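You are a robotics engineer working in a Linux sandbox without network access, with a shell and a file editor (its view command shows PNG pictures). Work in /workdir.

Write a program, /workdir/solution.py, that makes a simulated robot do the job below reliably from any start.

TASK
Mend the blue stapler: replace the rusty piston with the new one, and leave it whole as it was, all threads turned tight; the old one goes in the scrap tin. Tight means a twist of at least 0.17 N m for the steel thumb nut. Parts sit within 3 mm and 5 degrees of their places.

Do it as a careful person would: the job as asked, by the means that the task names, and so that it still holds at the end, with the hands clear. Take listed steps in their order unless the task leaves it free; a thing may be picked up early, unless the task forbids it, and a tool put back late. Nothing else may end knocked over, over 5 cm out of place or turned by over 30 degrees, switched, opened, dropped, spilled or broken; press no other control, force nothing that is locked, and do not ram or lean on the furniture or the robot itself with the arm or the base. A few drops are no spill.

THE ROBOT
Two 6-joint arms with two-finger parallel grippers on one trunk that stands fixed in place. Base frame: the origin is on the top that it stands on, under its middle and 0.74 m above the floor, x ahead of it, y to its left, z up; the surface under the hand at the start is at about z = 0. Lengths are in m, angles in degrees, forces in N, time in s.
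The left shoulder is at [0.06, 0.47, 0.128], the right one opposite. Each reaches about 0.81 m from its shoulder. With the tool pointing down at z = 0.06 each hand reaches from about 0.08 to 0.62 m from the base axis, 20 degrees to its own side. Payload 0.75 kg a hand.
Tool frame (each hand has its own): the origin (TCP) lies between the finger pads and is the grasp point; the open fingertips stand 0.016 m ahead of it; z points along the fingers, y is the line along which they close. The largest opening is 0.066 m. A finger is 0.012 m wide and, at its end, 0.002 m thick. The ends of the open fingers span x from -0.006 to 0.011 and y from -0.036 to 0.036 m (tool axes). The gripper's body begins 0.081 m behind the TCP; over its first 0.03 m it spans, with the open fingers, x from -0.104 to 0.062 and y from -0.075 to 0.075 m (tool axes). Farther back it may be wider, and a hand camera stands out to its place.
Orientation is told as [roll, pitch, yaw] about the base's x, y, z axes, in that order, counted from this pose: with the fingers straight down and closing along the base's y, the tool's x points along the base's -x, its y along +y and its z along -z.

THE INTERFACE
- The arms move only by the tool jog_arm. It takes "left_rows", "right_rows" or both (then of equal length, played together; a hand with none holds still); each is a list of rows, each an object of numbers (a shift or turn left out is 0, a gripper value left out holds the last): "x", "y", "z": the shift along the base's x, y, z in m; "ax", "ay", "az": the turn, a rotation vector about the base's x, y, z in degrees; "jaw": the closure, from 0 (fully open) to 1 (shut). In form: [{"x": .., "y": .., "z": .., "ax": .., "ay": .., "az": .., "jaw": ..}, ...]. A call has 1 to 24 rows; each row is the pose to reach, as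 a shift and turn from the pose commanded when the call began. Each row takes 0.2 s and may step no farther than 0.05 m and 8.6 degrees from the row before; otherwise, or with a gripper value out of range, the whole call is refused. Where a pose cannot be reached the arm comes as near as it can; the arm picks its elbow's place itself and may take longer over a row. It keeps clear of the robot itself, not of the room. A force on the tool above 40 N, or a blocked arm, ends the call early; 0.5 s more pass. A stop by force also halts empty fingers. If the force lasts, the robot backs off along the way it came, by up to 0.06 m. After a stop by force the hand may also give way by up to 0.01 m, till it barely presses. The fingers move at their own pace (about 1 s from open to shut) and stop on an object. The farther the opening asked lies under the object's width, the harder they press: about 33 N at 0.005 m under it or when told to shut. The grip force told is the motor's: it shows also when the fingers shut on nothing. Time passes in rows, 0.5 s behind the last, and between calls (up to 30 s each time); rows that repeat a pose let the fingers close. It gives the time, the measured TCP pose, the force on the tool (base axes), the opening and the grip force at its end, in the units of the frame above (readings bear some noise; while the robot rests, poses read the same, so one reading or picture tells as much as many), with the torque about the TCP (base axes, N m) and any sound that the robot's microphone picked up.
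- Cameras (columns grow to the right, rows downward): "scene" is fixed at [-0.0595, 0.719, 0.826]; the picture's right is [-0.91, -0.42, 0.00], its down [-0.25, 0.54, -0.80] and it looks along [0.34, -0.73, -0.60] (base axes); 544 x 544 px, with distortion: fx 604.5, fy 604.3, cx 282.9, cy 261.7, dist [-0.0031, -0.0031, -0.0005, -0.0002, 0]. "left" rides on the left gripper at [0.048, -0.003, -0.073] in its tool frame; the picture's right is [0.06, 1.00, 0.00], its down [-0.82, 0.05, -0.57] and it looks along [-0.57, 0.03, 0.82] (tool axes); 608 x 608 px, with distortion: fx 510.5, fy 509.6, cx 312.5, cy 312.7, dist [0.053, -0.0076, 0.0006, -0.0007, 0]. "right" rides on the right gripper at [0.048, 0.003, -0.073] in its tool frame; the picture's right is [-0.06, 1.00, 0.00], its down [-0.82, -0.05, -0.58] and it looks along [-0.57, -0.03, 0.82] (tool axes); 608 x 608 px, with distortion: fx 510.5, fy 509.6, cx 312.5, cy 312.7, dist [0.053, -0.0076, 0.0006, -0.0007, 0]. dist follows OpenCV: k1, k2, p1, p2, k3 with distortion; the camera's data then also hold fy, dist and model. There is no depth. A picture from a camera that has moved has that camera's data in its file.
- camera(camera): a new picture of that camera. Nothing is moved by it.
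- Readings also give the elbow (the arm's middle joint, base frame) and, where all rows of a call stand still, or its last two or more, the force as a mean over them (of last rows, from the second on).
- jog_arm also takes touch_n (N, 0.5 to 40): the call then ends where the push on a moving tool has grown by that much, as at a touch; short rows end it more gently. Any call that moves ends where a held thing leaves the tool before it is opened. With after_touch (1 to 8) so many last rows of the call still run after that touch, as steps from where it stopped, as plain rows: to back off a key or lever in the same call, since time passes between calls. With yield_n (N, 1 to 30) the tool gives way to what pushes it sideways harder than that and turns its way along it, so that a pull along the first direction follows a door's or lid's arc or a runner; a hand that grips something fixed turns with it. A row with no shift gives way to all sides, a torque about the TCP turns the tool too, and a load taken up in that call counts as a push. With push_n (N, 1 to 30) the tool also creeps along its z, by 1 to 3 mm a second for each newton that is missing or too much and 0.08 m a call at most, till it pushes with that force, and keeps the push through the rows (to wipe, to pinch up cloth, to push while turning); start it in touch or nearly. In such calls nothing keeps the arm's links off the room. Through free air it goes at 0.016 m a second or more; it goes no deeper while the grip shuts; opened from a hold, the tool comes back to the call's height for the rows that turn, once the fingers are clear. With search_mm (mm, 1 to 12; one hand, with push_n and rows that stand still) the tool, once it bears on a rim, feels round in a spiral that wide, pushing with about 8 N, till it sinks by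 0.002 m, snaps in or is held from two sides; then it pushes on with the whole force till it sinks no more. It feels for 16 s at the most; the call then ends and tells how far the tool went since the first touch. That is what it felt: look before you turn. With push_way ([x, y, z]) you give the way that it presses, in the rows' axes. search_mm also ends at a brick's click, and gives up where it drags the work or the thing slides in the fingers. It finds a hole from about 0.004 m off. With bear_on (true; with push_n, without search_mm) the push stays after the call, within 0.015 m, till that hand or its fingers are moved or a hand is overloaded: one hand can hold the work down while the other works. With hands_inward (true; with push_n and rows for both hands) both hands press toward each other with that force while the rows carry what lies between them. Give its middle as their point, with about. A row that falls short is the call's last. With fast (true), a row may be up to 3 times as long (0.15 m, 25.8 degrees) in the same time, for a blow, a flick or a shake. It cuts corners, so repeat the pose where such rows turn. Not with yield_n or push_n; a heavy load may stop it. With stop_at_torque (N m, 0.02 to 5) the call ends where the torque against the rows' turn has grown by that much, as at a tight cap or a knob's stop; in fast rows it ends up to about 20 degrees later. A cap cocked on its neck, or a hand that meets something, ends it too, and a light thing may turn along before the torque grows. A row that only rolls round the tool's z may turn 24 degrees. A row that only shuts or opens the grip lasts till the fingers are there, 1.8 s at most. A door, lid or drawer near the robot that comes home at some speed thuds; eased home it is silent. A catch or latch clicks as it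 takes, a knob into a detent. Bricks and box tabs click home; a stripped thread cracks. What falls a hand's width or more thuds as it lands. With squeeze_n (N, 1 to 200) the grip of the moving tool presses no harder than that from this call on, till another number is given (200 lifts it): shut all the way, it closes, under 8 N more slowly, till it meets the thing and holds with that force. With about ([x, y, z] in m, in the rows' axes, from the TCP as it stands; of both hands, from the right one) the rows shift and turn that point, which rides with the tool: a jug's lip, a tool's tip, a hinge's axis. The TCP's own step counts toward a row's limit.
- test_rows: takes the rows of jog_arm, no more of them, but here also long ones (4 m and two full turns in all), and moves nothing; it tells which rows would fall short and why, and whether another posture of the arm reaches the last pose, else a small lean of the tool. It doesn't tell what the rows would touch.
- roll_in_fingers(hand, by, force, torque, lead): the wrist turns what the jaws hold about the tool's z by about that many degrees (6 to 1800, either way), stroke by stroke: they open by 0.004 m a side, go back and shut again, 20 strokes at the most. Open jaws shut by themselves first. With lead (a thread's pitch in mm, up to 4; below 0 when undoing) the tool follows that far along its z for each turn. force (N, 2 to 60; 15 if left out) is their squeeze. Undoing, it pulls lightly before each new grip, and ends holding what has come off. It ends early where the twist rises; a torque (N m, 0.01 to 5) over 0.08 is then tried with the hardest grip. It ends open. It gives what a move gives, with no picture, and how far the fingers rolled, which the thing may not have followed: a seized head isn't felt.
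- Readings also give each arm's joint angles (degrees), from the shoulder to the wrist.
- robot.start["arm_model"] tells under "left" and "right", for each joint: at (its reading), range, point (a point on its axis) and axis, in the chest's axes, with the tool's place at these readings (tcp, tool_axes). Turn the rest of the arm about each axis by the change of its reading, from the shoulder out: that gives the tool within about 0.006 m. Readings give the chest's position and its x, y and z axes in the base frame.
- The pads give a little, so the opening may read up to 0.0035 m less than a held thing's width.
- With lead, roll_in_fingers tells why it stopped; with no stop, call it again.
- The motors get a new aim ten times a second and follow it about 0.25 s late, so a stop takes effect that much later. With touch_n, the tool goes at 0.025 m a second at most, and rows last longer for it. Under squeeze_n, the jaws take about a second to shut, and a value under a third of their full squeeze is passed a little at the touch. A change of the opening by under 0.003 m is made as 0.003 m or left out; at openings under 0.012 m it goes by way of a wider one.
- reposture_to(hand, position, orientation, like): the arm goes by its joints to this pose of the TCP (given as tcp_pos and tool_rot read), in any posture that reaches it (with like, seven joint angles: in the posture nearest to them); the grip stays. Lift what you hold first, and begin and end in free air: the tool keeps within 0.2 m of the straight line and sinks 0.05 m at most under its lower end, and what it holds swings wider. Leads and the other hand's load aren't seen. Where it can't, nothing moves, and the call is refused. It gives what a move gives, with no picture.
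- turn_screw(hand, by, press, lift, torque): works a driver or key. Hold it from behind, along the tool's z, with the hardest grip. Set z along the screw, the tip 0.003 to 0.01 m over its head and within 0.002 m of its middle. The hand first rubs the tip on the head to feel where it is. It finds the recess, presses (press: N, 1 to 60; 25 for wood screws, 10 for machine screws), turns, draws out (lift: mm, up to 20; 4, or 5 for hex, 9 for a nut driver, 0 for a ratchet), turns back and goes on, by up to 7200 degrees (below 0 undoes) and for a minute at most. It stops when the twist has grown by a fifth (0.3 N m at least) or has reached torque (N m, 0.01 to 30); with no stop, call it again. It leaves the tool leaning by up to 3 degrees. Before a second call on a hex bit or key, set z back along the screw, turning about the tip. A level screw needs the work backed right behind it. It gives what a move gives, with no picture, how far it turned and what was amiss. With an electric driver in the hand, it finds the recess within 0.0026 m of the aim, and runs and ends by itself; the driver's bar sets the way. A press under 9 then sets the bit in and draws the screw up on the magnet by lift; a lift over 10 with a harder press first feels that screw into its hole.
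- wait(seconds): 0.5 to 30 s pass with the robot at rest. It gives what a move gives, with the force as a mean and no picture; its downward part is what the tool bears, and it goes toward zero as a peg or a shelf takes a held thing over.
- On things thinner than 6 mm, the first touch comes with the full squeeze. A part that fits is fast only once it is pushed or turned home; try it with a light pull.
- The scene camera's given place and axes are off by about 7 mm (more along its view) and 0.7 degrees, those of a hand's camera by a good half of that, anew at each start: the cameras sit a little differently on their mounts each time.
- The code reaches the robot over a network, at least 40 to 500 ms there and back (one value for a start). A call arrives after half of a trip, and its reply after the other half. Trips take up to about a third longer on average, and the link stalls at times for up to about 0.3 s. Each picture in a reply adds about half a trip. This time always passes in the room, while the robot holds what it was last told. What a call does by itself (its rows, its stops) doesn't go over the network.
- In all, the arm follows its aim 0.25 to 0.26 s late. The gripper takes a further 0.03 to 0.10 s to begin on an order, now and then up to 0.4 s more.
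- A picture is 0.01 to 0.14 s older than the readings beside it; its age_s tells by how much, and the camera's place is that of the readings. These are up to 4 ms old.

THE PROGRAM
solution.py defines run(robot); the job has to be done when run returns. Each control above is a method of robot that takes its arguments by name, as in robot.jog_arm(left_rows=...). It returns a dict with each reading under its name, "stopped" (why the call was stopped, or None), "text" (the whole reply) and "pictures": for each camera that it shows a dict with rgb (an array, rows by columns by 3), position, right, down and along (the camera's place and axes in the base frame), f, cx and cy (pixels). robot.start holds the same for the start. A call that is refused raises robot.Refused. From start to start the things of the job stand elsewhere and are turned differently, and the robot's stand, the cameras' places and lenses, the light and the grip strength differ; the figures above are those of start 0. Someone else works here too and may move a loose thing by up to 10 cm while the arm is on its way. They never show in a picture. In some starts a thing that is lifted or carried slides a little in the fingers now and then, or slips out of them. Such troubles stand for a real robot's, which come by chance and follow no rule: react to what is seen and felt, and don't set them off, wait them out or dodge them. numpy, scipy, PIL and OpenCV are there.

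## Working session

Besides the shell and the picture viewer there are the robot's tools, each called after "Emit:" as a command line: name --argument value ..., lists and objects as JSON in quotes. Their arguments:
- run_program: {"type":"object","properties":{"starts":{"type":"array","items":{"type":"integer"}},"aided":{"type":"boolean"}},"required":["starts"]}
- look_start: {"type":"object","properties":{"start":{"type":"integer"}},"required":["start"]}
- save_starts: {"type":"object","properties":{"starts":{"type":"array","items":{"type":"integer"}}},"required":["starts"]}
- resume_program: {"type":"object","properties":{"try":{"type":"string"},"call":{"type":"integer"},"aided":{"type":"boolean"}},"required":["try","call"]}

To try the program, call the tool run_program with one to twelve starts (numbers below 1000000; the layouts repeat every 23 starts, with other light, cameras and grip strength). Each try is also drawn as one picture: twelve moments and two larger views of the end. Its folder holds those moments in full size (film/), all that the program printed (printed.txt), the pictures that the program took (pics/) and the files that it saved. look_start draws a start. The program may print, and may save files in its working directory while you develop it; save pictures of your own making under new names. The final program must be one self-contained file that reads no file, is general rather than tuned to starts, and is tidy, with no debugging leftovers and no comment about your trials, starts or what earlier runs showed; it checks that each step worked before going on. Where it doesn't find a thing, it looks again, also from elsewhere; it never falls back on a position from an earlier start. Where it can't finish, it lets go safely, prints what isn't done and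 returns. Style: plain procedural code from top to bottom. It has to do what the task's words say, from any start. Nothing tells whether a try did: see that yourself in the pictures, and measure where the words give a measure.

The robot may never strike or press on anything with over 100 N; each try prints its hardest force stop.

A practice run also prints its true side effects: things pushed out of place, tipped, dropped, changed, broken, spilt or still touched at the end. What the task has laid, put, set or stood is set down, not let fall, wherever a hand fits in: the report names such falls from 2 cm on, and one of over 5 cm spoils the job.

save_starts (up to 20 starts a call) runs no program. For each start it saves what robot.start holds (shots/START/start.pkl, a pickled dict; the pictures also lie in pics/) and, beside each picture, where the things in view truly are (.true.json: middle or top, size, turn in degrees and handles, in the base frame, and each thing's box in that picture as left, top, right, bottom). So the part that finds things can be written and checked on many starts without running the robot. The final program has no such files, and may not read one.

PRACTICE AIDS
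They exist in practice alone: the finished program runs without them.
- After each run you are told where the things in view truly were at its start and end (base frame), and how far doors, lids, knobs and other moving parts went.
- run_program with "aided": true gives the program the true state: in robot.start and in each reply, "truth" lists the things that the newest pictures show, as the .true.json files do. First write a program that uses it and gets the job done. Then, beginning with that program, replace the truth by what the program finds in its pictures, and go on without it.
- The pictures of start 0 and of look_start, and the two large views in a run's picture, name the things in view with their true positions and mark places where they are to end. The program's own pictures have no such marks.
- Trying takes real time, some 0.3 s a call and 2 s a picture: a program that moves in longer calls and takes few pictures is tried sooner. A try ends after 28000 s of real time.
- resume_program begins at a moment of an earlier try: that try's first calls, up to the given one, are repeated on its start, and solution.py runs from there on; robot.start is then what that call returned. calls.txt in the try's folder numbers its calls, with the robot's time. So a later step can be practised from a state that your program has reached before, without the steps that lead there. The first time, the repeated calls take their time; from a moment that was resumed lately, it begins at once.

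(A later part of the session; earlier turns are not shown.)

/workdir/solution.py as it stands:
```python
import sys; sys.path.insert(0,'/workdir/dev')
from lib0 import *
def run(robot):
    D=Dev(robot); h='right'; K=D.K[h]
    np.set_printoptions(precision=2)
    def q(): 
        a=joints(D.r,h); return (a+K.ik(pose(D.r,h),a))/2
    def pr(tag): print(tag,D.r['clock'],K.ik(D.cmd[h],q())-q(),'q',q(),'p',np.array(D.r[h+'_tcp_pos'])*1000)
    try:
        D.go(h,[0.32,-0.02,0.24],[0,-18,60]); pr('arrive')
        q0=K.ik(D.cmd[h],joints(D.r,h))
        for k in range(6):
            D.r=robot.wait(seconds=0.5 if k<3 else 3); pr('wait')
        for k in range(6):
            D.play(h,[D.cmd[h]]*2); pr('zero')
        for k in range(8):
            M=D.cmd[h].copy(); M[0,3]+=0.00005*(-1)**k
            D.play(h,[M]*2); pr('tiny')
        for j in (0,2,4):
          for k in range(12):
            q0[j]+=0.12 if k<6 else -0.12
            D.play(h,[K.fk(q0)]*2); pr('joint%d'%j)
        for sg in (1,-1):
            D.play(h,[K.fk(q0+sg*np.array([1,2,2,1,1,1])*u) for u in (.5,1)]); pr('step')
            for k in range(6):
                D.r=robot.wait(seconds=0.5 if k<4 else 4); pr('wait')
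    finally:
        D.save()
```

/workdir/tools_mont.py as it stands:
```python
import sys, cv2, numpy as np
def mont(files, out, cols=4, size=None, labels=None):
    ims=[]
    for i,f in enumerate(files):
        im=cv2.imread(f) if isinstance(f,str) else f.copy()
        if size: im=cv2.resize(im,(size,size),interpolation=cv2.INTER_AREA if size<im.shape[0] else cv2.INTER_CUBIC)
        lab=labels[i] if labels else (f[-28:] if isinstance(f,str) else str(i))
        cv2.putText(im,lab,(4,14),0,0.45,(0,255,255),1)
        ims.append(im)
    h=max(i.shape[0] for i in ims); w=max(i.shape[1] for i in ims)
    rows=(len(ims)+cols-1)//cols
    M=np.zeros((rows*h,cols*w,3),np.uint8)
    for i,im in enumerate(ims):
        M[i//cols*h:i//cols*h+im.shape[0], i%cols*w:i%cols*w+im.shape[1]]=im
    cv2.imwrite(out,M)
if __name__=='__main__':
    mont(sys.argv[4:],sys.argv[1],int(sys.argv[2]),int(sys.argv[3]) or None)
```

View /workdir/tmp/a.png

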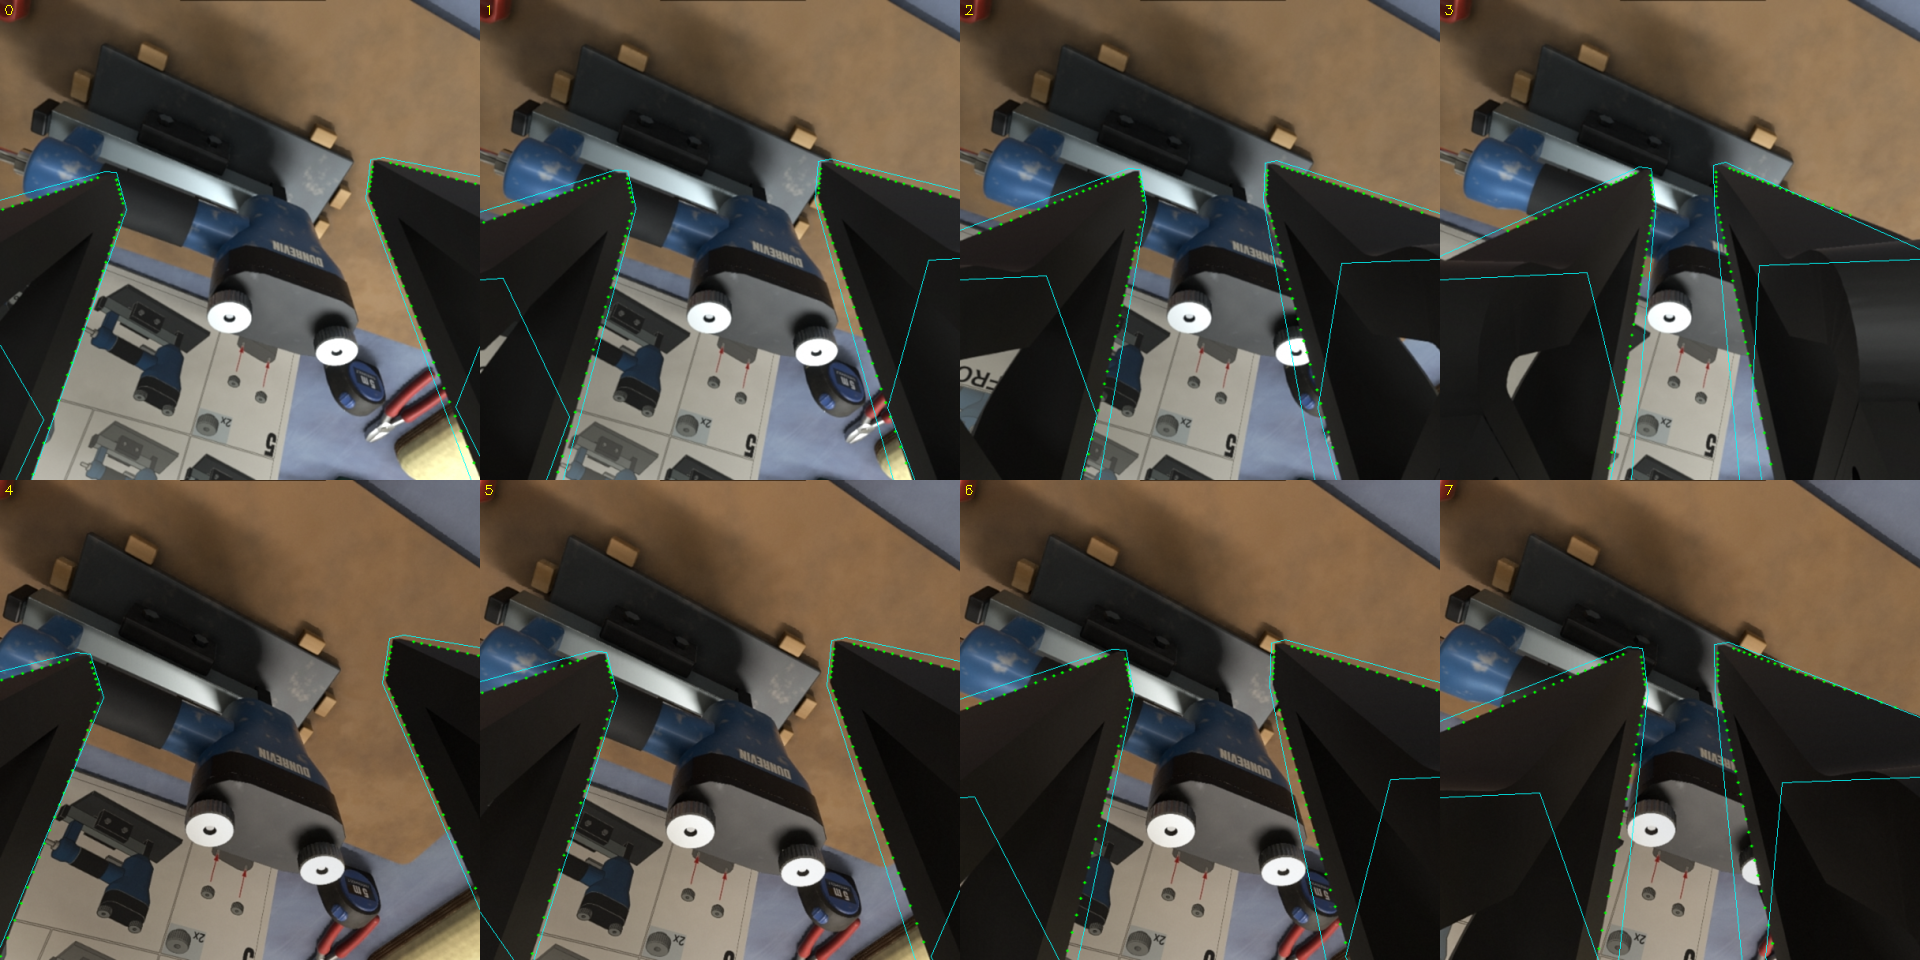

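```bash
cd /workdir; ls; ls dev src runs; wc -l src/*.py dev/*.py; cat src/10_head.py src/20_shapes.py
```

```text
dev
pics
runs
shots
solution.py
src
start0
tmp
tools_mont.py
dev:
__pycache__
an_err.py
an_fing.py
an_fric.py
ba.py
ba2.py
build.py
core.py
fit_fing.py
geo0.py
lib0.py

runs:
003_start0
004_start0
004_start13
005_start1
006_start2

src:
10_head.py
20_shapes.py
30_match.py
40_arm.py
   76 src/10_head.py
   87 src/20_shapes.py
  176 src/30_match.py
   87 src/40_arm.py
   31 dev/an_err.py
   20 dev/an_fing.py
   21 dev/an_fric.py
   33 dev/ba.py
  108 dev/ba2.py
    5 dev/build.py
   23 dev/core.py
   44 dev/fit_fing.py
   36 dev/geo0.py
   81 dev/lib0.py
  828 total
"""Mend the blue stapler: change its piston and put it together again, with the right arm.

Lengths are in mm and angles in degrees, except where the robot is spoken to.
The hand camera is matched against the edges of the known things. That tells where they
are, and it calibrates the arm's joints and the camera's mount as the work goes on.
"""
import cv2
import numpy as np
from scipy.spatial import ConvexHull
from scipy.spatial.transform import Rotation

S = {}  # all that is known in this run
UP = np.array([0.0, 0.0, 1.0])


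class Unfinished(Exception):
    """A step that could not be done."""


# ---------------------------------------------------------------- poses

def turn(vector):
    return cv2.Rodrigues(np.radians(np.asarray(vector, float)))[0]


def turn_of(matrix):
    return Rotation.from_matrix(matrix[:3, :3]).as_rotvec(degrees=True)


def pose(place=(0, 0, 0), axes=np.eye(3)):
    matrix = np.eye(4)
    matrix[:3, :3], matrix[:3, 3] = axes, place
    return matrix


def small(six):
    return pose(six[:3], turn(six[3:]))


def flat(x, y, yaw, z=0.0):
    return pose((x, y, z), turn((0, 0, yaw)))


def inverse(matrix):
    return pose(-matrix[:3, :3].T @ matrix[:3, 3], matrix[:3, :3].T)


def apply(matrix, points):
    return np.asarray(points, float) @ matrix[:3, :3].T + matrix[:3, 3]


def shifted(matrix, shift):
    return pose(matrix[:3, 3] + shift, matrix[:3, :3])


def unit(vectors):
    return vectors / (np.linalg.norm(vectors, axis=-1, keepdims=True) + 1e-12)


def heading(matrix):
    return np.degrees(np.arctan2(matrix[1, 0], matrix[0, 0]))


def tilt(matrix):
    return np.degrees(np.arccos(np.clip(matrix[2, 2], -1, 1)))


def wrapped(angle, period=360.0):
    return (angle + period / 2) % period - period / 2


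def tool_axes(yaw, lean=0.0, roll=0.0):
    """Fingers down and closing across the heading yaw, with the wrist leaning back by lean."""
    return turn((0, 0, yaw)) @ turn((0, -lean, 0)) @ turn((roll, 0, 0)) @ np.diag([-1.0, 1.0, -1.0])


# ---------------------------------------------------------------- shapes of the things

def line(a, b, step):
    """Samples along an edge: place, direction and spacing of each."""
    a, b = np.array(a, float), np.array(b, float)
    length = np.linalg.norm(b - a)
    count = max(int(length / step), 2)
    share = (np.arange(count)[:, None] + 1) / (count + 1)
    return np.c_[a + share * (b - a), np.tile((b - a) / length, (count, 1)), np.full(count, length / count)]


def outline(corners, z, step):
    return np.vstack([line((*a, z), (*b, z), step) for a, b in zip(corners, np.roll(corners, -1, 0))])


def rim(radius, z, middle=(0, 0), step=1.5):
    count = max(int(2 * np.pi * radius / step), 12)
    angle = np.arange(count) * 2 * np.pi / count
    c, s, one = np.cos(angle), np.sin(angle), np.ones(count)
    return np.c_[middle[0] + radius * c, middle[1] + radius * s, z * one, -s, c, 0 * one,
                 2 * np.pi * radius / count * one]


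def oblong(x0, x1, y0, y1):
    return np.array([(x0, y0), (x1, y0), (x1, y1), (x0, y1)], float)


def hull(points):
    """A convex solid: its planes and its corners."""
    found = ConvexHull(points)
    return np.unique(found.equations.round(6), axis=0), np.asarray(points, float)[found.vertices]


def prism(corners, z0, z1):
    return hull([(x, y, z) for x, y in corners for z in (z0, z1)])


def drum(radius, z0, z1, middle=(0, 0)):
    return prism(rim(radius, 0, middle, radius / 2.6)[:, :2], z0, z1)


def shape(edges=(), solids=(), rods=()):
    """Edges to match, solids that hide things, and upright rods (x, y, radius, z0, z1) seen by their flanks."""
    return {"edges": np.vstack([np.zeros((0, 7)), *edges]), "solids": list(solids), "rods": list(rods)}


BOARD_TOP, BLOCK_TOP, HEAD_TOP, COVER_TOP, STUD_TOP = 12.0, 62.0, 157.0, 181.0, 193.0
STUDS = [(0.0, 34.0), (0.0, -34.0)]
HOLES = [(40.0, -259.0), (40.0, -331.0)]
QUARTER = [(26.0, 25.0), (23.3, 35.0), (16.0, 42.3), (6.0, 45.0)]
HALF = QUARTER + [(-x, y) for x, y in QUARTER[::-1]]
OVAL = np.array(HALF + [(-x, -y) for x, y in HALF])
STOPS = ([oblong(x - 5.7, x + 5.7, y - 9.7, y + 9.7) for x in (-62.5, 62.5) for y in (18.5, -128.5)]
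         + [oblong(x - 9.7, x + 9.7, y - 5.7, y + 5.7) for x in (-18.6, 18.6) for y in (62.5, -172.5)])
BOARD_PLAN, BLOCK_PLAN, PLATE_PLAN = oblong(-170, 130, -390, 290), oblong(20, 60, -351, -239), oblong(-54.2, 54.2, -165, 55)

# The board and the stapler have their origin on the table, under the bore; y runs from the handle to the nose.
BOARD = shape(
    [outline(BOARD_PLAN, BOARD_TOP, 10), outline(BLOCK_PLAN, BLOCK_TOP, 3), rim(7.4, BLOCK_TOP, HOLES[1], 3)]
    + [outline(stop, 23.8, 3) for stop in STOPS],
    [prism(BLOCK_PLAN, BOARD_TOP, BLOCK_TOP)])
STAPLER = shape(
    [outline(PLATE_PLAN, 20.7, 6)],
    [prism(OVAL, 135, HEAD_TOP), drum(26, 65, 135), prism(oblong(-20, 20, -165, 0), 88, 132),
     prism(oblong(-13, 13, -185, 10), 21, 60), prism(oblong(-11, 11, -160, -130), 60, 90),
     prism(oblong(-8, 8, -195, -165), 102, 118), prism(oblong(-28, 28, -120, -45), 21, 50)])
COVER = shape([outline(OVAL, 24, 2)], [prism(OVAL, 0, 24)])
NUT = shape([rim(11.9, 14.1), rim(3.25, 14.1)], [drum(12.3, 4, 14)])
PISTON = shape([rim(15.5, 53.1), rim(5, 84)], [drum(15.5, 42, 53), drum(5, 53, 84)], [(0, 0, 5, 56, 83)])


def finger_shape(side):
    """One finger of the shut hand, in the tool's frame."""
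    back, front = np.array([-2.0, 0, 16]), np.array([8.0, 0, 16])
    back_root, front_root = np.array([-11.0, 0, -45]), np.array([20.0, 8.0, -25])
    mirror = np.array([1, side, 1])
    edges = [line(a * mirror, b * mirror, 2) for a, b in
             ((back, front), (back, back_root), (np.array([8.3, 1.5, 15]), front_root))]
    body = np.array([(-2.5, -0.5, 16.5), (8.5, -0.5, 16.5), (-2.5, 2.5, 16.5), (9, 2.5, 16.5),
                     (-14, -0.5, -60), (30, -0.5, -60), (-14, 16, -60), (32, 16, -60)])
    slide = np.array([(x, y, z) for x in (-14, 18) for y in (3, 70) for z in (-70, -38)])
    return shape(edges), shape(solids=[hull(body * mirror), hull(slide * mirror)])


FINGER_EDGES, FINGER_BODIES = zip(finger_shape(-1), finger_shape(1))
```

```bash
cd /workdir; cat src/30_match.py src/40_arm.py dev/core.py dev/build.py
```

```text
# ---------------------------------------------------------------- matching shapes to a picture

def camera_pose(picture):
    axes = Rotation.from_matrix(np.array([picture["right"], picture["down"], picture["along"]]).T).as_matrix()
    return pose(1000 * np.array(picture["position"]), axes)


def pixels(picture, points):
    """Where points given in the camera's frame show in its picture."""
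    x, y = np.moveaxis(points[..., :2] / np.maximum(points[..., 2:], 1.0), -1, 0)
    k1, k2, p1, p2, k3 = picture.get("dist", np.zeros(5))
    r2 = np.minimum(x * x + y * y, 2.0)
    bulge = 1 + r2 * (k1 + r2 * (k2 + r2 * k3))
    u = x * bulge + 2 * p1 * x * y + p2 * (r2 + 2 * x * x)
    v = y * bulge + 2 * p2 * x * y + p1 * (r2 + 2 * y * y)
    return np.stack([picture["cx"] + picture["f"] * u, picture["cy"] + picture.get("fy", picture["f"]) * v], -1)


def inside(picture, spots, margin=5):
    height, width = picture["rgb"].shape[:2]
    return ((spots > margin) & (spots < np.array([width, height]) - 1 - margin)).all(-1)


def read_at(image, spots):
    grid = spots.reshape(-1, 2).astype(np.float32)
    count = len(grid)
    grid = np.resize(grid, (count // 1024 + 1, 1024, 2))
    values = cv2.remap(image, grid, None, cv2.INTER_LINEAR, borderMode=cv2.BORDER_REPLICATE)
    return values.reshape(-1, *image.shape[2:])[:count].reshape(spots.shape[:-1] + image.shape[2:])


def hidden(points, things):
    """Which points the things hide from the camera; all in the camera's frame."""
    covered = np.zeros(len(points), bool)
    for form, place in things:
        back = inverse(place)
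        local, eye = apply(back, points), back[:3, 3]
        for planes, _ in form["solids"]:
            at_point = local @ planes[:, :3].T + planes[:, 3] + 0.4
            rise = planes[:, :3] @ eye + planes[:, 3] + 0.4 - at_point
            cut = -at_point / np.where(np.abs(rise) < 1e-9, 1e-9, rise)
            enters = np.where(rise <= -1e-9, cut, 0).max(1).clip(0)
            leaves = np.where(rise > -1e-9, cut, 1).min(1).clip(max=1)
            covered |= enters < leaves
    return covered


def edges_seen(form, place):
    """A shape's edges together with the flanks of its rods as the camera sees them."""
    edges, eye = [form["edges"]], inverse(place)[:3, 3]
    for x, y, radius, z0, z1 in form["rods"]:
        away = np.hypot(eye[0] - x, eye[1] - y)
        if away > 1.5 * radius:
            for side in (-1, 1):
                angle = np.arctan2(eye[1] - y, eye[0] - x) + side * np.arccos(radius / away)
                foot = (x + radius * np.cos(angle), y + radius * np.sin(angle))
                edges.append(line((*foot, z0), (*foot, z1), 1.5))
    return np.vstack(edges)


def samples(picture, forms, places, blockers):
    """The edge samples in view: whose they are, their own place, pixel, normal and weight."""
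    edges = [edges_seen(form, place) for form, place in zip(forms, places)]
    owner = np.concatenate([np.full(len(e), i) for i, e in enumerate(edges)])
    points = np.vstack([apply(place, e[:, :3]) for e, place in zip(edges, places)])
    along = np.vstack([e[:, 3:6] @ place[:3, :3].T for e, place in zip(edges, places)])
    edges = np.vstack(edges)
    spots = pixels(picture, points)
    along = (pixels(picture, points + 0.1 * along) - spots) * 10 * edges[:, 6:]
    keep = (points[:, 2] > 20) & inside(picture, spots)
    keep[keep] = ~hidden(points[keep], list(zip(forms, places)) + blockers)
    normal = unit(along[keep])[:, ::-1] * (-1, 1)
    weight = np.minimum(np.linalg.norm(along[keep], axis=1) / 8, 1)
    return owner[keep], edges[keep, :3], spots[keep], normal, weight


def edge_maps(picture):
    """For each of eight directions, how far each pixel is from an edge of that direction."""
    if "maps" not in picture:
        soft = cv2.GaussianBlur(np.sqrt(picture["rgb"].astype(np.float32) + 12) * 22, (0, 0), 1.3)
        gx, gy = cv2.Sobel(soft, cv2.CV_32F, 1, 0), cv2.Sobel(soft, cv2.CV_32F, 0, 1)
        found = cv2.Canny(gx.astype(np.int16), gy.astype(np.int16), 11, 22, L2gradient=True) > 0
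        angle = np.degrees(np.arctan2(2 * (gx * gy).sum(2), (gx * gx - gy * gy).sum(2))) / 2
        picture["maps"] = np.array([
            cv2.distanceTransform(np.uint8(~(found & (np.abs(wrapped(angle - 22.5 * k, 180)) < 19))), cv2.DIST_L2, 3)
            for k in range(8)])
    return picture["maps"]


def closeness(picture, spots, normal, width):
    """From 0 to 1: how near each spot is to an edge that runs its way."""
    maps = edge_maps(picture)
    way = np.round(np.degrees(np.arctan2(normal[..., 1], normal[..., 0])) / 22.5).astype(int) % 8
    column = np.round(spots[..., 0]).astype(int).clip(0, maps.shape[2] - 1)
    row = np.round(spots[..., 1]).astype(int).clip(0, maps.shape[1] - 1)
    near = 1 / (1 + (maps[way, row, column] / width) ** 2)
    return np.where(inside(picture, spots, 0), near, 0.25)


def rough_step(picture, spots, normal, weight, slope):
    """Search, in units of the uncertainty, for the step that lays most samples on edges."""
    some = slice(None, None, len(spots) // 220 + 1)
    spots, normal, weight, slope = spots[some], normal[some], weight[some], slope[some]
    _, size, ways = np.linalg.svd(slope.reshape(-1, slope.shape[2]), full_matrices=False)
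    size = size / np.sqrt(len(spots))
    ways, size = ways[size > 0.5], size[size > 0.5]
    if not len(size) or size[0] < 1.3:
        return np.zeros(slope.shape[2])
    moves = (slope @ ways.T).reshape(-1, len(size)).T
    random = np.random.default_rng(0)
    tries = random.normal(size=(int(np.clip(150 * size[0], 600, 5000)), len(size))) * 1.3
    tries[0] = 0
    width = np.clip(size[0] / 4, 2, 8)
    for _ in range(7):
        near = closeness(picture, spots + (tries @ moves).reshape(len(tries), -1, 2), normal, width)
        score = near @ weight / weight.sum() - 0.004 * (tries ** 2).sum(1)
        best = tries[np.argsort(-score)[:40]]
        scatter = random.normal(size=(15 * len(best), len(size))) * np.minimum(0.7 * width / size, 0.6)
        tries = np.vstack([best, np.repeat(best, 15, 0) + scatter])
        width = max(0.7 * width, 1.5)
    return best[0] @ ways


def edge_offsets(picture, spots, normal, reach):
    """How far along its normal each sample is from the picture's edge, and whether there is one."""
    if "soft" not in picture:
        picture["soft"] = cv2.GaussianBlur(picture["rgb"].astype(np.float32), (0, 0), 0.8)
    steps = np.arange(-reach - 1, reach + 1.1, 0.5)
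    along = normal[:, ::-1] * (-1, 1)
    across = spots[:, None] + steps[:, None] * normal[:, None]
    colours = sum(read_at(picture["soft"], across + k * along[:, None]) for k in (-2, 0, 2)) / 3
    rise = np.linalg.norm(colours[:, 2:] - colours[:, :-2], axis=2)
    before, at, after, steps = rise[:, :-2], rise[:, 1:-1], rise[:, 2:], steps[2:-2]
    peak = (at >= before) & (at >= after) & (at > 1.5 + 0.012 * colours[:, 2:-2].mean(2))
    merit = peak * np.sqrt(at) * np.exp(-(steps / reach) ** 2)
    pick = np.arange(len(spots)), merit.argmax(1)
    bend = np.minimum(before[pick] - 2 * at[pick] + after[pick], -1e-6)
    return steps[pick[1]] + 0.25 * (before[pick] - after[pick]) / bend, peak[pick]


def match(picture, forms, places_at, mean, spread, blockers=(), rough=True, noise=1.5):
    """Adjust numbers (mean, with the covariance spread) till the shapes at places_at(numbers) fit the picture.

    Gives the numbers, their new covariance, and for each shape the share of its edges that fit and their amount.
    """
    values, vectors = np.linalg.eigh(spread)
    root = vectors * np.sqrt(values.clip(1e-12))
    step, certainty = np.zeros(len(mean)), np.eye(len(mean))
    for reach in ([0, 0] if rough else []) + [4, 3, 2.5, 2, 2]:
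        places = places_at(mean + root @ step)
        owner, points, spots, normal, weight = samples(picture, forms, places, list(blockers))
        if len(spots) < 8:
            return mean, spread, np.zeros(len(forms)), np.zeros(len(forms))
        slope = np.zeros((len(spots), 2, len(mean)))
        for k in range(len(mean)):
            nudged = np.array(places_at(mean + root @ step + 1e-3 * root[:, k]))[owner]
            moved = np.einsum("nij,nj->ni", nudged[:, :3, :3], points) + nudged[:, :3, 3]
            slope[:, :, k] = (pixels(picture, moved) - spots) / 1e-3
        if reach == 0:
            scale = 0.3 if step.any() else 1.0
            step = step + scale * rough_step(picture, spots, normal, weight, scale * slope)
            continue
        offset, found = edge_offsets(picture, spots, normal, reach)
        slope = np.einsum("ni,nik->nk", normal, slope)
        change = np.zeros(len(mean))
        for _ in range(4):
            miss = offset - slope @ change
            trust = found * weight / (1 + (miss / (0.4 * reach)) ** 2) / noise ** 2
            certainty = np.eye(len(mean)) + slope.T @ (slope * trust[:, None])
            change = np.linalg.solve(certainty, slope.T @ (trust * offset) - step)
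        step = step + change
    amount = np.bincount(owner, weight, len(forms))
    fitting = np.bincount(owner, weight * (found & (np.abs(miss) < 1.2)), len(forms))
    return mean + root @ step, root @ np.linalg.solve(certainty, root.T), fitting / (amount + 1e-9), amount


# ---------------------------------------------------------------- the arm's geometry

JOINTS = [0, 1, 3, 4, 5, 6]
# The calibration: joint zeros, camera mount, what those two miss nearby, the board, and the play of stapler and cover.
ZEROS, MOUNT, NEARBY, PLACE, PLAY, LID = (slice(a, b) for a, b in
                                          ((0, 6), (6, 12), (12, 18), (18, 21), (21, 24), (24, 27)))
DOUBT = np.array([1.2, 0.7, 0.7, 2.2, 1.0, 2.5, 3, 3, 7, 0.5, 0.5, 0.5, 0.7, 0.7, 0.7, 0.15, 0.15, 0.15,
                  12, 12, 1.2, 0.3, 0.3, 0.15, 0.2, 0.2, 0.3])


def learn_arm(start):
    model = start["arm_model"]["right"]
    chest = pose(1000 * np.array(start["chest position"]), np.array(start["chest axes"]).T)
    S["rest"] = np.array(model["at"])[JOINTS]
    S["limits"] = np.array(model["range"])[JOINTS]
    S["pivots"] = apply(chest, 1000 * np.array(model["point"])[JOINTS])
    S["axes"] = unit(np.array(model["axis"])[JOINTS] @ chest[:3, :3].T)
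    axes = Rotation.from_matrix(chest[:3, :3] @ np.array(model["tool_axes"]).T).as_matrix()
    S["tool"] = pose(apply(chest, 1000 * np.array(model["tcp"])), axes)
    S["mount"] = inverse(S["tool"]) @ camera_pose(start["pictures"]["right"])
    S["x"], S["spread"] = np.zeros(len(DOUBT)), np.diag(DOUBT ** 2)
    S["q"] = S["aim"] = S["rest"].copy()
    S["seen from"] = S["tool"]
    S["width"] = 1000 * start["right_width"]


def chain(q):
    """The tool's pose at these joint angles, with each joint's pivot and axis."""
    link, pivots, axes = np.eye(4), [], []
    for pivot, axis, angle in zip(S["pivots"], S["axes"], q - S["rest"]):
        pivots.append(apply(link, pivot))
        axes.append(link[:3, :3] @ axis)
        about = turn(axis * angle)
        link = link @ pose(pivot - about @ pivot, about)
    return link @ S["tool"], np.array(pivots), np.array(axes)


def angles_for(goal, q):
    """The joint angles near q that bring the tool to a pose, and by how much they miss it."""
    for _ in range(40):
        tool, pivots, axes = chain(q)
        error = np.r_[goal[:3, 3] - tool[:3, 3], 3 * turn_of(goal @ inverse(tool))]
        if np.linalg.norm(error) < 0.002:
            break
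        slope = np.c_[np.radians(np.cross(axes, tool[:3, 3] - pivots)), 3 * axes].T
        change = np.linalg.solve(slope.T @ slope + 0.002 * np.eye(6), slope.T @ error)
        q = q + change * min(1, 20 / np.abs(change).max())
    return q, np.linalg.norm(error)


def hand(x=None, q=None):
    """Where the tool truly is."""
    x = S["x"] if x is None else x
    tool = chain((S["q"] if q is None else q) + x[ZEROS])[0]
    return pose(tool[:3, 3] + x[NEARBY][:3], turn(x[NEARBY][3:]) @ tool[:3, :3])


def readings_for(goal, q=None):
    """The joint readings at which the tool truly has this pose, and by how much they miss it."""
    x = S["x"]
    goal = pose(goal[:3, 3] - x[NEARBY][:3], turn(-x[NEARBY][3:]) @ goal[:3, :3])
    q, miss = angles_for(goal, (S["q"] if q is None else q) + x[ZEROS])
    return q - x[ZEROS], miss


def lens(x=None):
    """The hand camera's true pose in the tool's frame."""
    return S["mount"] @ small((S["x"] if x is None else x)[MOUNT])


def board(x=None):
    return flat(*(S["x"] if x is None else x)[PLACE])


def stapler(x=None):
    return board(x) @ flat(*(S["x"] if x is None else x)[PLAY])


def cover_seat(x=None):
    return stapler(x) @ flat(*(S["x"] if x is None else x)[LID], HEAD_TOP)


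def fingers(x=None):
    """The poses of the two fingers in the camera's frame."""
    return [inverse(lens(x)) @ pose((0, side * S["width"] / 2, 0)) for side in (-1, 1)]


import sys,pickle,time,glob,os,json
sys.path.insert(0,'/workdir/dev'); sys.path.insert(0,'/workdir')
import build
from tools_mont import mont
exec(compile(build.source(),'core_src','exec'))
np.set_printoptions(precision=2,suppress=True,linewidth=200)
def overlay(picture,forms,places,blockers=(),im=None,scale=1):
    if im is None:
        im=picture['rgb'][...,::-1].copy()
        if scale!=1: im=cv2.resize(im,None,fx=scale,fy=scale,interpolation=cv2.INTER_CUBIC)
    owner,pts,spots,normal,w=samples(picture,forms,places,list(blockers))
    if len(spots):
        off,found=edge_offsets(picture,spots,normal,2)
        for u,o,f in zip(spots,off,found):
            cv2.circle(im,tuple(int(a) for a in np.round(((u+.5)*scale-.5)*16)),16,(0,255,0) if f and abs(o)<1.2 else (0,0,255),-1,cv2.LINE_AA,4)
    return im
def wire(picture,things,im,col=(255,255,0),scale=1):
    for form,place in things:
        for planes,pts in form['solids']:
            P=apply(place,pts); P=P[P[:,2]>3]
            if len(P)<3: continue
            h=cv2.convexHull((pixels(picture,P).clip(-3000,3000)*scale).astype(np.int32)); cv2.polylines(im,[h],True,col,1)
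    return im
import glob
def source(upto='99'):
    return ''.join(open(f).read() for f in sorted(glob.glob('/workdir/src/*.py')) if f.split('/')[-1][:2]<=upto)
if __name__=='__main__':
    open('/workdir/solution.py','w').write(source().rstrip()+'\n')
```

```bash
cd /workdir; cat dev/lib0.py dev/geo0.py; cat solution.py; ls shots/0 shots/0/pics; cat shots/0/pics/*scene.true.json | head -150
```

```text
import numpy as np, pickle, time, cv2
from scipy.spatial.transform import Rotation as Rot
np.set_printoptions(precision=4,suppress=True,linewidth=200)
R0=np.diag([-1.,1,-1])
J6=[0,1,3,4,5,6]
def tool_R(rpy): return Rot.from_euler('xyz',rpy,degrees=True).as_matrix()@R0
def rpy_of(R): return Rot.from_matrix(R@R0).as_euler('xyz',degrees=True)
def rotv(v): return Rot.from_rotvec(v,degrees=True).as_matrix()
def vrot(R): return Rot.from_matrix(R).as_rotvec(degrees=True)
def T(R,p):
    M=np.eye(4); M[:3,:3]=R; M[:3,3]=p; return M
def pose(r,h): return T(tool_R(r[h+'_tool_rot']),r[h+'_tcp_pos'])
class Kin:
    def __init__(s,start,h):
        m=start['arm_model'][h]
        s.at=np.array(m['at'])[J6]; s.pt=np.array(m['point'])[J6]+np.array([0,0,0.128]); s.ax=np.array(m['axis'])[J6]
        s.ax/=np.linalg.norm(s.ax,axis=1)[:,None]
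        s.T0=T(Rot.from_matrix(np.array(m['tool_axes']).T).as_matrix(),np.array(m['tcp'])+[0,0,0.128])
    def fk(s,q,jac=False):
        M=np.eye(4); ps=[];axs=[]
        for i in range(6):
            ps.append(M[:3,:3]@s.pt[i]+M[:3,3]); axs.append(M[:3,:3]@s.ax[i])
            R=rotv(s.ax[i]*(q[i]-s.at[i]))
            M=M@T(R,s.pt[i]-R@s.pt[i])
        M=M@s.T0
        if not jac: return M
        J=np.array([np.r_[np.cross(a,M[:3,3]-p),a] for p,a in zip(ps,axs)]).T
        return M,J
    def ik(s,M,q0):
        q=np.array(q0,float)
        for _ in range(60):
            F,J=s.fk(q,True)
            e=np.r_[M[:3,3]-F[:3,3],np.radians(vrot(M[:3,:3]@F[:3,:3].T))]
            if np.linalg.norm(e)<1e-7: break
            d=np.degrees(np.linalg.solve(J.T@J+1e-6*np.eye(6),J.T@e))
            q+=d*min(1,15/np.abs(d).max())
        return q
def joints(r,h): return np.array(r[h+'_joint angles'])[J6]
class Dev:
    """tracks the commanded pose, logs everything"""
    def __init__(s,robot,start=None):
        s.rb=robot; s.r=robot.start; s.log=[]
        start=start or robot.start
        s.K={h:Kin(start,h) for h in ('left','right')} if 'arm_model' in start else None
        s.cmd={h:pose(s.r,h) for h in ('left','right')}
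        s.np=0
    def rec(s,kind,r,**kw):
        s.log.append(dict(kind=kind,r={k:v for k,v in r.items() if k!='pictures'},cmd={h:s.cmd[h].copy() for h in s.cmd},**kw))
    def rows(s,h,Ms,jaw=None):
        C=s.cmd[h]; out=[]
        for M in Ms:
            d=dict(zip(['x','y','z','ax','ay','az'],map(float,np.r_[M[:3,3]-C[:3,3],vrot(M[:3,:3]@C[:3,:3].T)])))
            if jaw is not None: d['jaw']=jaw
            out.append(d)
        return out
    def path(s,A,B,step=0.03,ang=7):
        dp=B[:3,3]-A[:3,3]; rv=vrot(B[:3,:3]@A[:3,:3].T)
        n=int(max(np.ceil(np.linalg.norm(dp)/step),np.ceil(np.linalg.norm(rv)/ang),1))
        return [T(rotv(rv*(i+1)/n)@A[:3,:3],A[:3,3]+dp*(i+1)/n) for i in range(n)]
    def play(s,h,Ms,jaw=None,**kw):
        while Ms:
            part,Ms=Ms[:24],Ms[24:]
            r=s.rb.jog_arm(**{h+'_rows':s.rows(h,part,jaw)},**kw)
            s.r=r; s.cmd[h]=part[-1].copy()
            s.rec('jog',r,h=h,kw=kw)
            extra=[l for l in r['text'].split('\n') if not l.startswith(('left_','right_','chest','clock')) and 'joints allow' not in l]
            if extra: print('   !',extra)
            if r['stopped']:
                s.cmd[h]=pose(r,h); break
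        return r
    def to(s,h,M,jaw=None,step=0.03,**kw): return s.play(h,s.path(s.cmd[h],M,step),jaw,**kw)
    def go(s,h,p,rpy,jaw=None,**kw): return s.to(h,T(tool_R(rpy),p),jaw,**kw)
    def pic(s,c,tag=''):
        r=s.rb.camera(camera=c); p=r['pictures'][c]
        s.log.append(dict(kind='pic',cam=c,pic=p,tag=tag,r={k:v for k,v in s.r.items() if k!='pictures'},truth=r.get('truth'),cmd={h:s.cmd[h].copy() for h in s.cmd}))
        cv2.imwrite('p%03d_%s%s.png'%(s.np,c,tag),p['rgb'][...,::-1]); s.np+=1
        return p
    def show(s,h,tag=''):
        r=s.r
        print(tag,'t',r['clock'],'p',np.array(r[h+'_tcp_pos']),'rot',r[h+'_tool_rot'],'F',r[h+'_force'],'M',r[h+'_ft_torque'],'w',r[h+'_width'],r[h+'_gripper_force'],'q',r[h+'_joint angles'],'stop',r['stopped'])
    def save(s): pickle.dump(dict(log=s.log,start=s.rb.start),open('log.pkl','wb'))
import sys; sys.path.insert(0,'/workdir/dev'); sys.path.insert(0,'/workdir')
from lib0 import *
from tools_mont import mont
def cam_T(p):
    return T(Rot.from_matrix(np.array([p['right'],p['down'],p['along']]).T).as_matrix(),p['position'])
def proj(p,C,X):
    Xc=(np.atleast_2d(X)-C[:3,3])@C[:3,:3]
    z=np.maximum(Xc[:,2],1e-4); x=Xc[:,0]/z;y=Xc[:,1]/z
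    k1,k2,p1,p2,k3=p['dist']; r2=np.minimum(x*x+y*y,2); f=1+k1*r2+k2*r2*r2+k3*r2**3
    return np.c_[p['cx']+p['f']*(x*f+2*p1*x*y+p2*(r2+2*x*x)),p['cy']+p['fy']*(y*f+p1*(r2+2*y*y)+2*p2*x*y)],Xc[:,2]
def circ(c,r,n=48):
    a=np.linspace(0,2*np.pi,n+1); return np.c_[c[0]+r*np.cos(a),c[1]+r*np.sin(a),np.full(n+1,c[2])]
def poly(P,z,n=12):
    P=np.array(list(P)+[P[0]],float); return np.vstack([np.c_[np.linspace(a,b,n),np.full(n,z)] for a,b in zip(P[:-1],P[1:])])
def rect(x0,x1,y0,y1,z,n=12): return poly([(x0,y0),(x1,y0),(x1,y1),(x0,y1)],z,n)
def draw(im,p,C,curves,col=(0,255,0),s=1):
    for X in curves:
        uv,z=proj(p,C,X); uv=(uv+.5)*s-.5
        for a,b,za,zb in zip(uv[:-1],uv[1:],z[:-1],z[1:]):
            if min(za,zb)>0.02 and np.abs(np.r_[a,b]).max()<5000: cv2.line(im,tuple(np.round(a*16).astype(int)),tuple(np.round(b*16).astype(int)),col,1,cv2.LINE_AA,4)
    return im
def load(run):
    d=pickle.load(open(f'/workdir/runs/{run}/log.pkl','rb'))
    return d,[e for e in d['log'] if e['kind']=='pic']
def ortho(p,C,z,xr,yr,res=0.00025,grid=0.01,org=(0,0),gain=1):
    xs=np.arange(xr[1],xr[0],-res); ys=np.arange(yr[1],yr[0],-res)
    Y,X=np.meshgrid(ys,xs)
    uv,_=proj(p,C,np.c_[X.ravel()+org[0],Y.ravel()+org[1],np.full(X.size,z)])
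    im=cv2.remap(p['rgb'][...,::-1],uv[:,0].reshape(X.shape).astype('f4'),uv[:,1].reshape(X.shape).astype('f4'),cv2.INTER_CUBIC)
    im=(255*(im/255.)**(1/gain)).astype(np.uint8)
    ov=im.copy()
    for x in np.arange(np.ceil(xr[0]/grid)*grid,xr[1],grid):
        v=int(round((xr[1]-x)/res)); cv2.line(ov,(0,v),(im.shape[1],v),(0,255,255),1); cv2.putText(im,'%d'%round(x*1000),(2,v-2),0,0.4,(0,255,0),1)
    for y in np.arange(np.ceil(yr[0]/grid)*grid,yr[1],grid):
        u=int(round((yr[1]-y)/res)); cv2.line(ov,(u,0),(u,im.shape[0]),(0,255,255),1); cv2.putText(im,'%d'%round(y*1000),(u+1,24),0,0.35,(0,255,0),1)
    return cv2.addWeighted(im,.8,ov,.2,0)
import sys; sys.path.insert(0,'/workdir/dev')
from lib0 import *
def run(robot):
    D=Dev(robot); h='right'; K=D.K[h]
    np.set_printoptions(precision=2)
    def q(): 
        a=joints(D.r,h); return (a+K.ik(pose(D.r,h),a))/2
    def pr(tag): print(tag,D.r['clock'],K.ik(D.cmd[h],q())-q(),'q',q(),'p',np.array(D.r[h+'_tcp_pos'])*1000)
    try:
        D.go(h,[0.32,-0.02,0.24],[0,-18,60]); pr('arrive')
        q0=K.ik(D.cmd[h],joints(D.r,h))
        for k in range(6):
            D.r=robot.wait(seconds=0.5 if k<3 else 3); pr('wait')
        for k in range(6):
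            D.play(h,[D.cmd[h]]*2); pr('zero')
        for k in range(8):
            M=D.cmd[h].copy(); M[0,3]+=0.00005*(-1)**k
            D.play(h,[M]*2); pr('tiny')
        for j in (0,2,4):
          for k in range(12):
            q0[j]+=0.12 if k<6 else -0.12
            D.play(h,[K.fk(q0)]*2); pr('joint%d'%j)
        for sg in (1,-1):
            D.play(h,[K.fk(q0+sg*np.array([1,2,2,1,1,1])*u) for u in (.5,1)]); pr('step')
            for k in range(6):
                D.r=robot.wait(seconds=0.5 if k<4 else 4); pr('wait')
    finally:
        D.save()
shots/0:
pics
start.pkl

shots/0/pics:
000_left.json
000_left.png
000_left.true.json
000_right.json
000_right.png
000_right.true.json
000_scene.json
000_scene.png
000_scene.true.json
{"time_s": 0.0, "things": [{"name": "new piston", "centre": [0.36, -0.289, 0.062], "size": [0.031, 0.031, 0.084], "yaw": -90.0, "tilt": 0, "foot_top_z": [0.02, 0.104], "box": [296, 218, 310, 236]}, {"name": "stapler head cover", "centre": [0.32, -0.03, 0.169], "size": [0.09, 0.052, 0.024], "yaw": -90.0, "tilt": 0, "foot_top_z": [0.157, 0.181], "box": [243, 247, 285, 288]}, {"name": "steel thumb nut", "centre": [0.32, 0.004, 0.188], "size": [0.025, 0.025, 0.014], "yaw": -90.0, "tilt": 0, "foot_top_z": [0.181, 0.195], "box": [248, 261, 264, 274]}, {"name": "steel thumb nut", "centre": [0.32, -0.064, 0.188], "size": [0.025, 0.025, 0.014], "yaw": -90.0, "tilt": 0, "foot_top_z": [0.181, 0.195], "box": [266, 241, 280, 253]}, {"name": "scrap tin", "top": [0.225, -0.315, 0.016], "size": [0.128, 0.088], "yaw": -90.0}, {"name": "scrap tin", "centre": [0.225, -0.315, 0.025], "size": [0.14, 0.1, 0.025], "yaw": -90.0, "tilt": 0, "foot_top_z": [0.012, 0.037], "box": [331, 233, 394, 285]}, {"name": "seat foam", "centre": [0.48, 0.6, 0.032], "corners":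 [[0.705, 0.793, 0.02], [0.284, 0.823, 0.02], [0.255, 0.406, 0.02], [0.676, 0.377, 0.02]], "top_z": 0.057, "box": [-3, 444, 166, 547]}, {"name": "clamped air stapler", "centre": [0.32, -0.099, 0.103], "size": [0.248, 0.11, 0.181], "yaw": -90.0, "tilt": 0, "foot_top_z": [0.012, 0.193], "box": [227, 232, 325, 358]}, {"name": "bare seat pad", "centre": [0.48, 0.6, 0.008], "size": [0.45, 0.455, 0.015], "yaw": -94.0, "tilt": 0, "foot_top_z": [0.0, 0.015]}, {"name": "service board", "centre": [0.3, -0.08, 0.031], "size": [0.68, 0.3, 0.062], "yaw": -90.0, "tilt": 0, "foot_top_z": [0.0, 0.062], "box": [120, 213, 408, 490]}, {"name": "pliers", "centre": [0.571, 0.305, 0.008], "size": [0.173, 0.04, 0.016], "yaw": -2.0, "tilt": 1, "foot_top_z": [-0.002, 0.017], "handles": [[0.531, 0.314, 0.007]], "box": [-2, 396, 88, 432]}]}
```

View /workdir/start0/pics/000_scene.png

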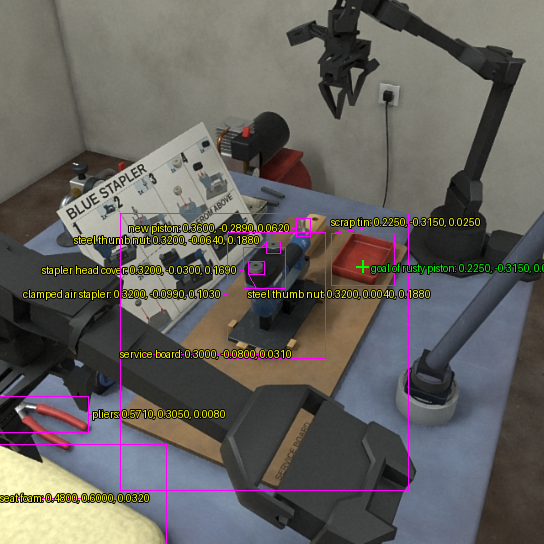

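View /workdir/start0/pics/000_right.png

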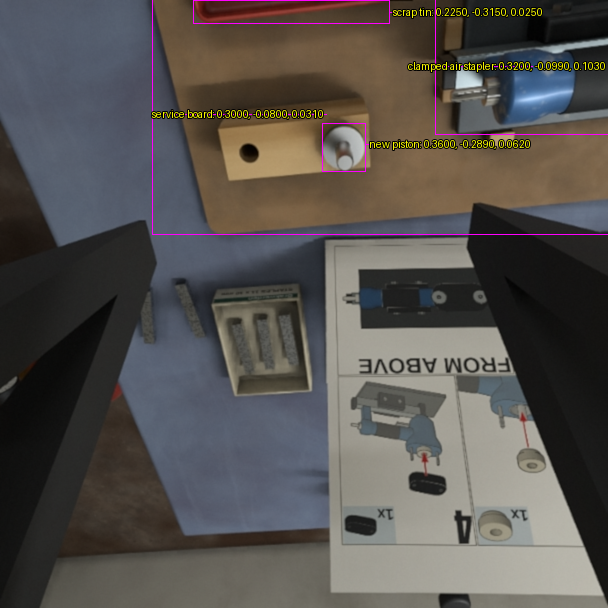

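```bash
cd /workdir; python3 tools_mont.py tmp/m.png 6 300 $(for i in $(seq 0 22); do echo shots/$i/pics/000_scene.png; done)
```

```text
(no output)
```

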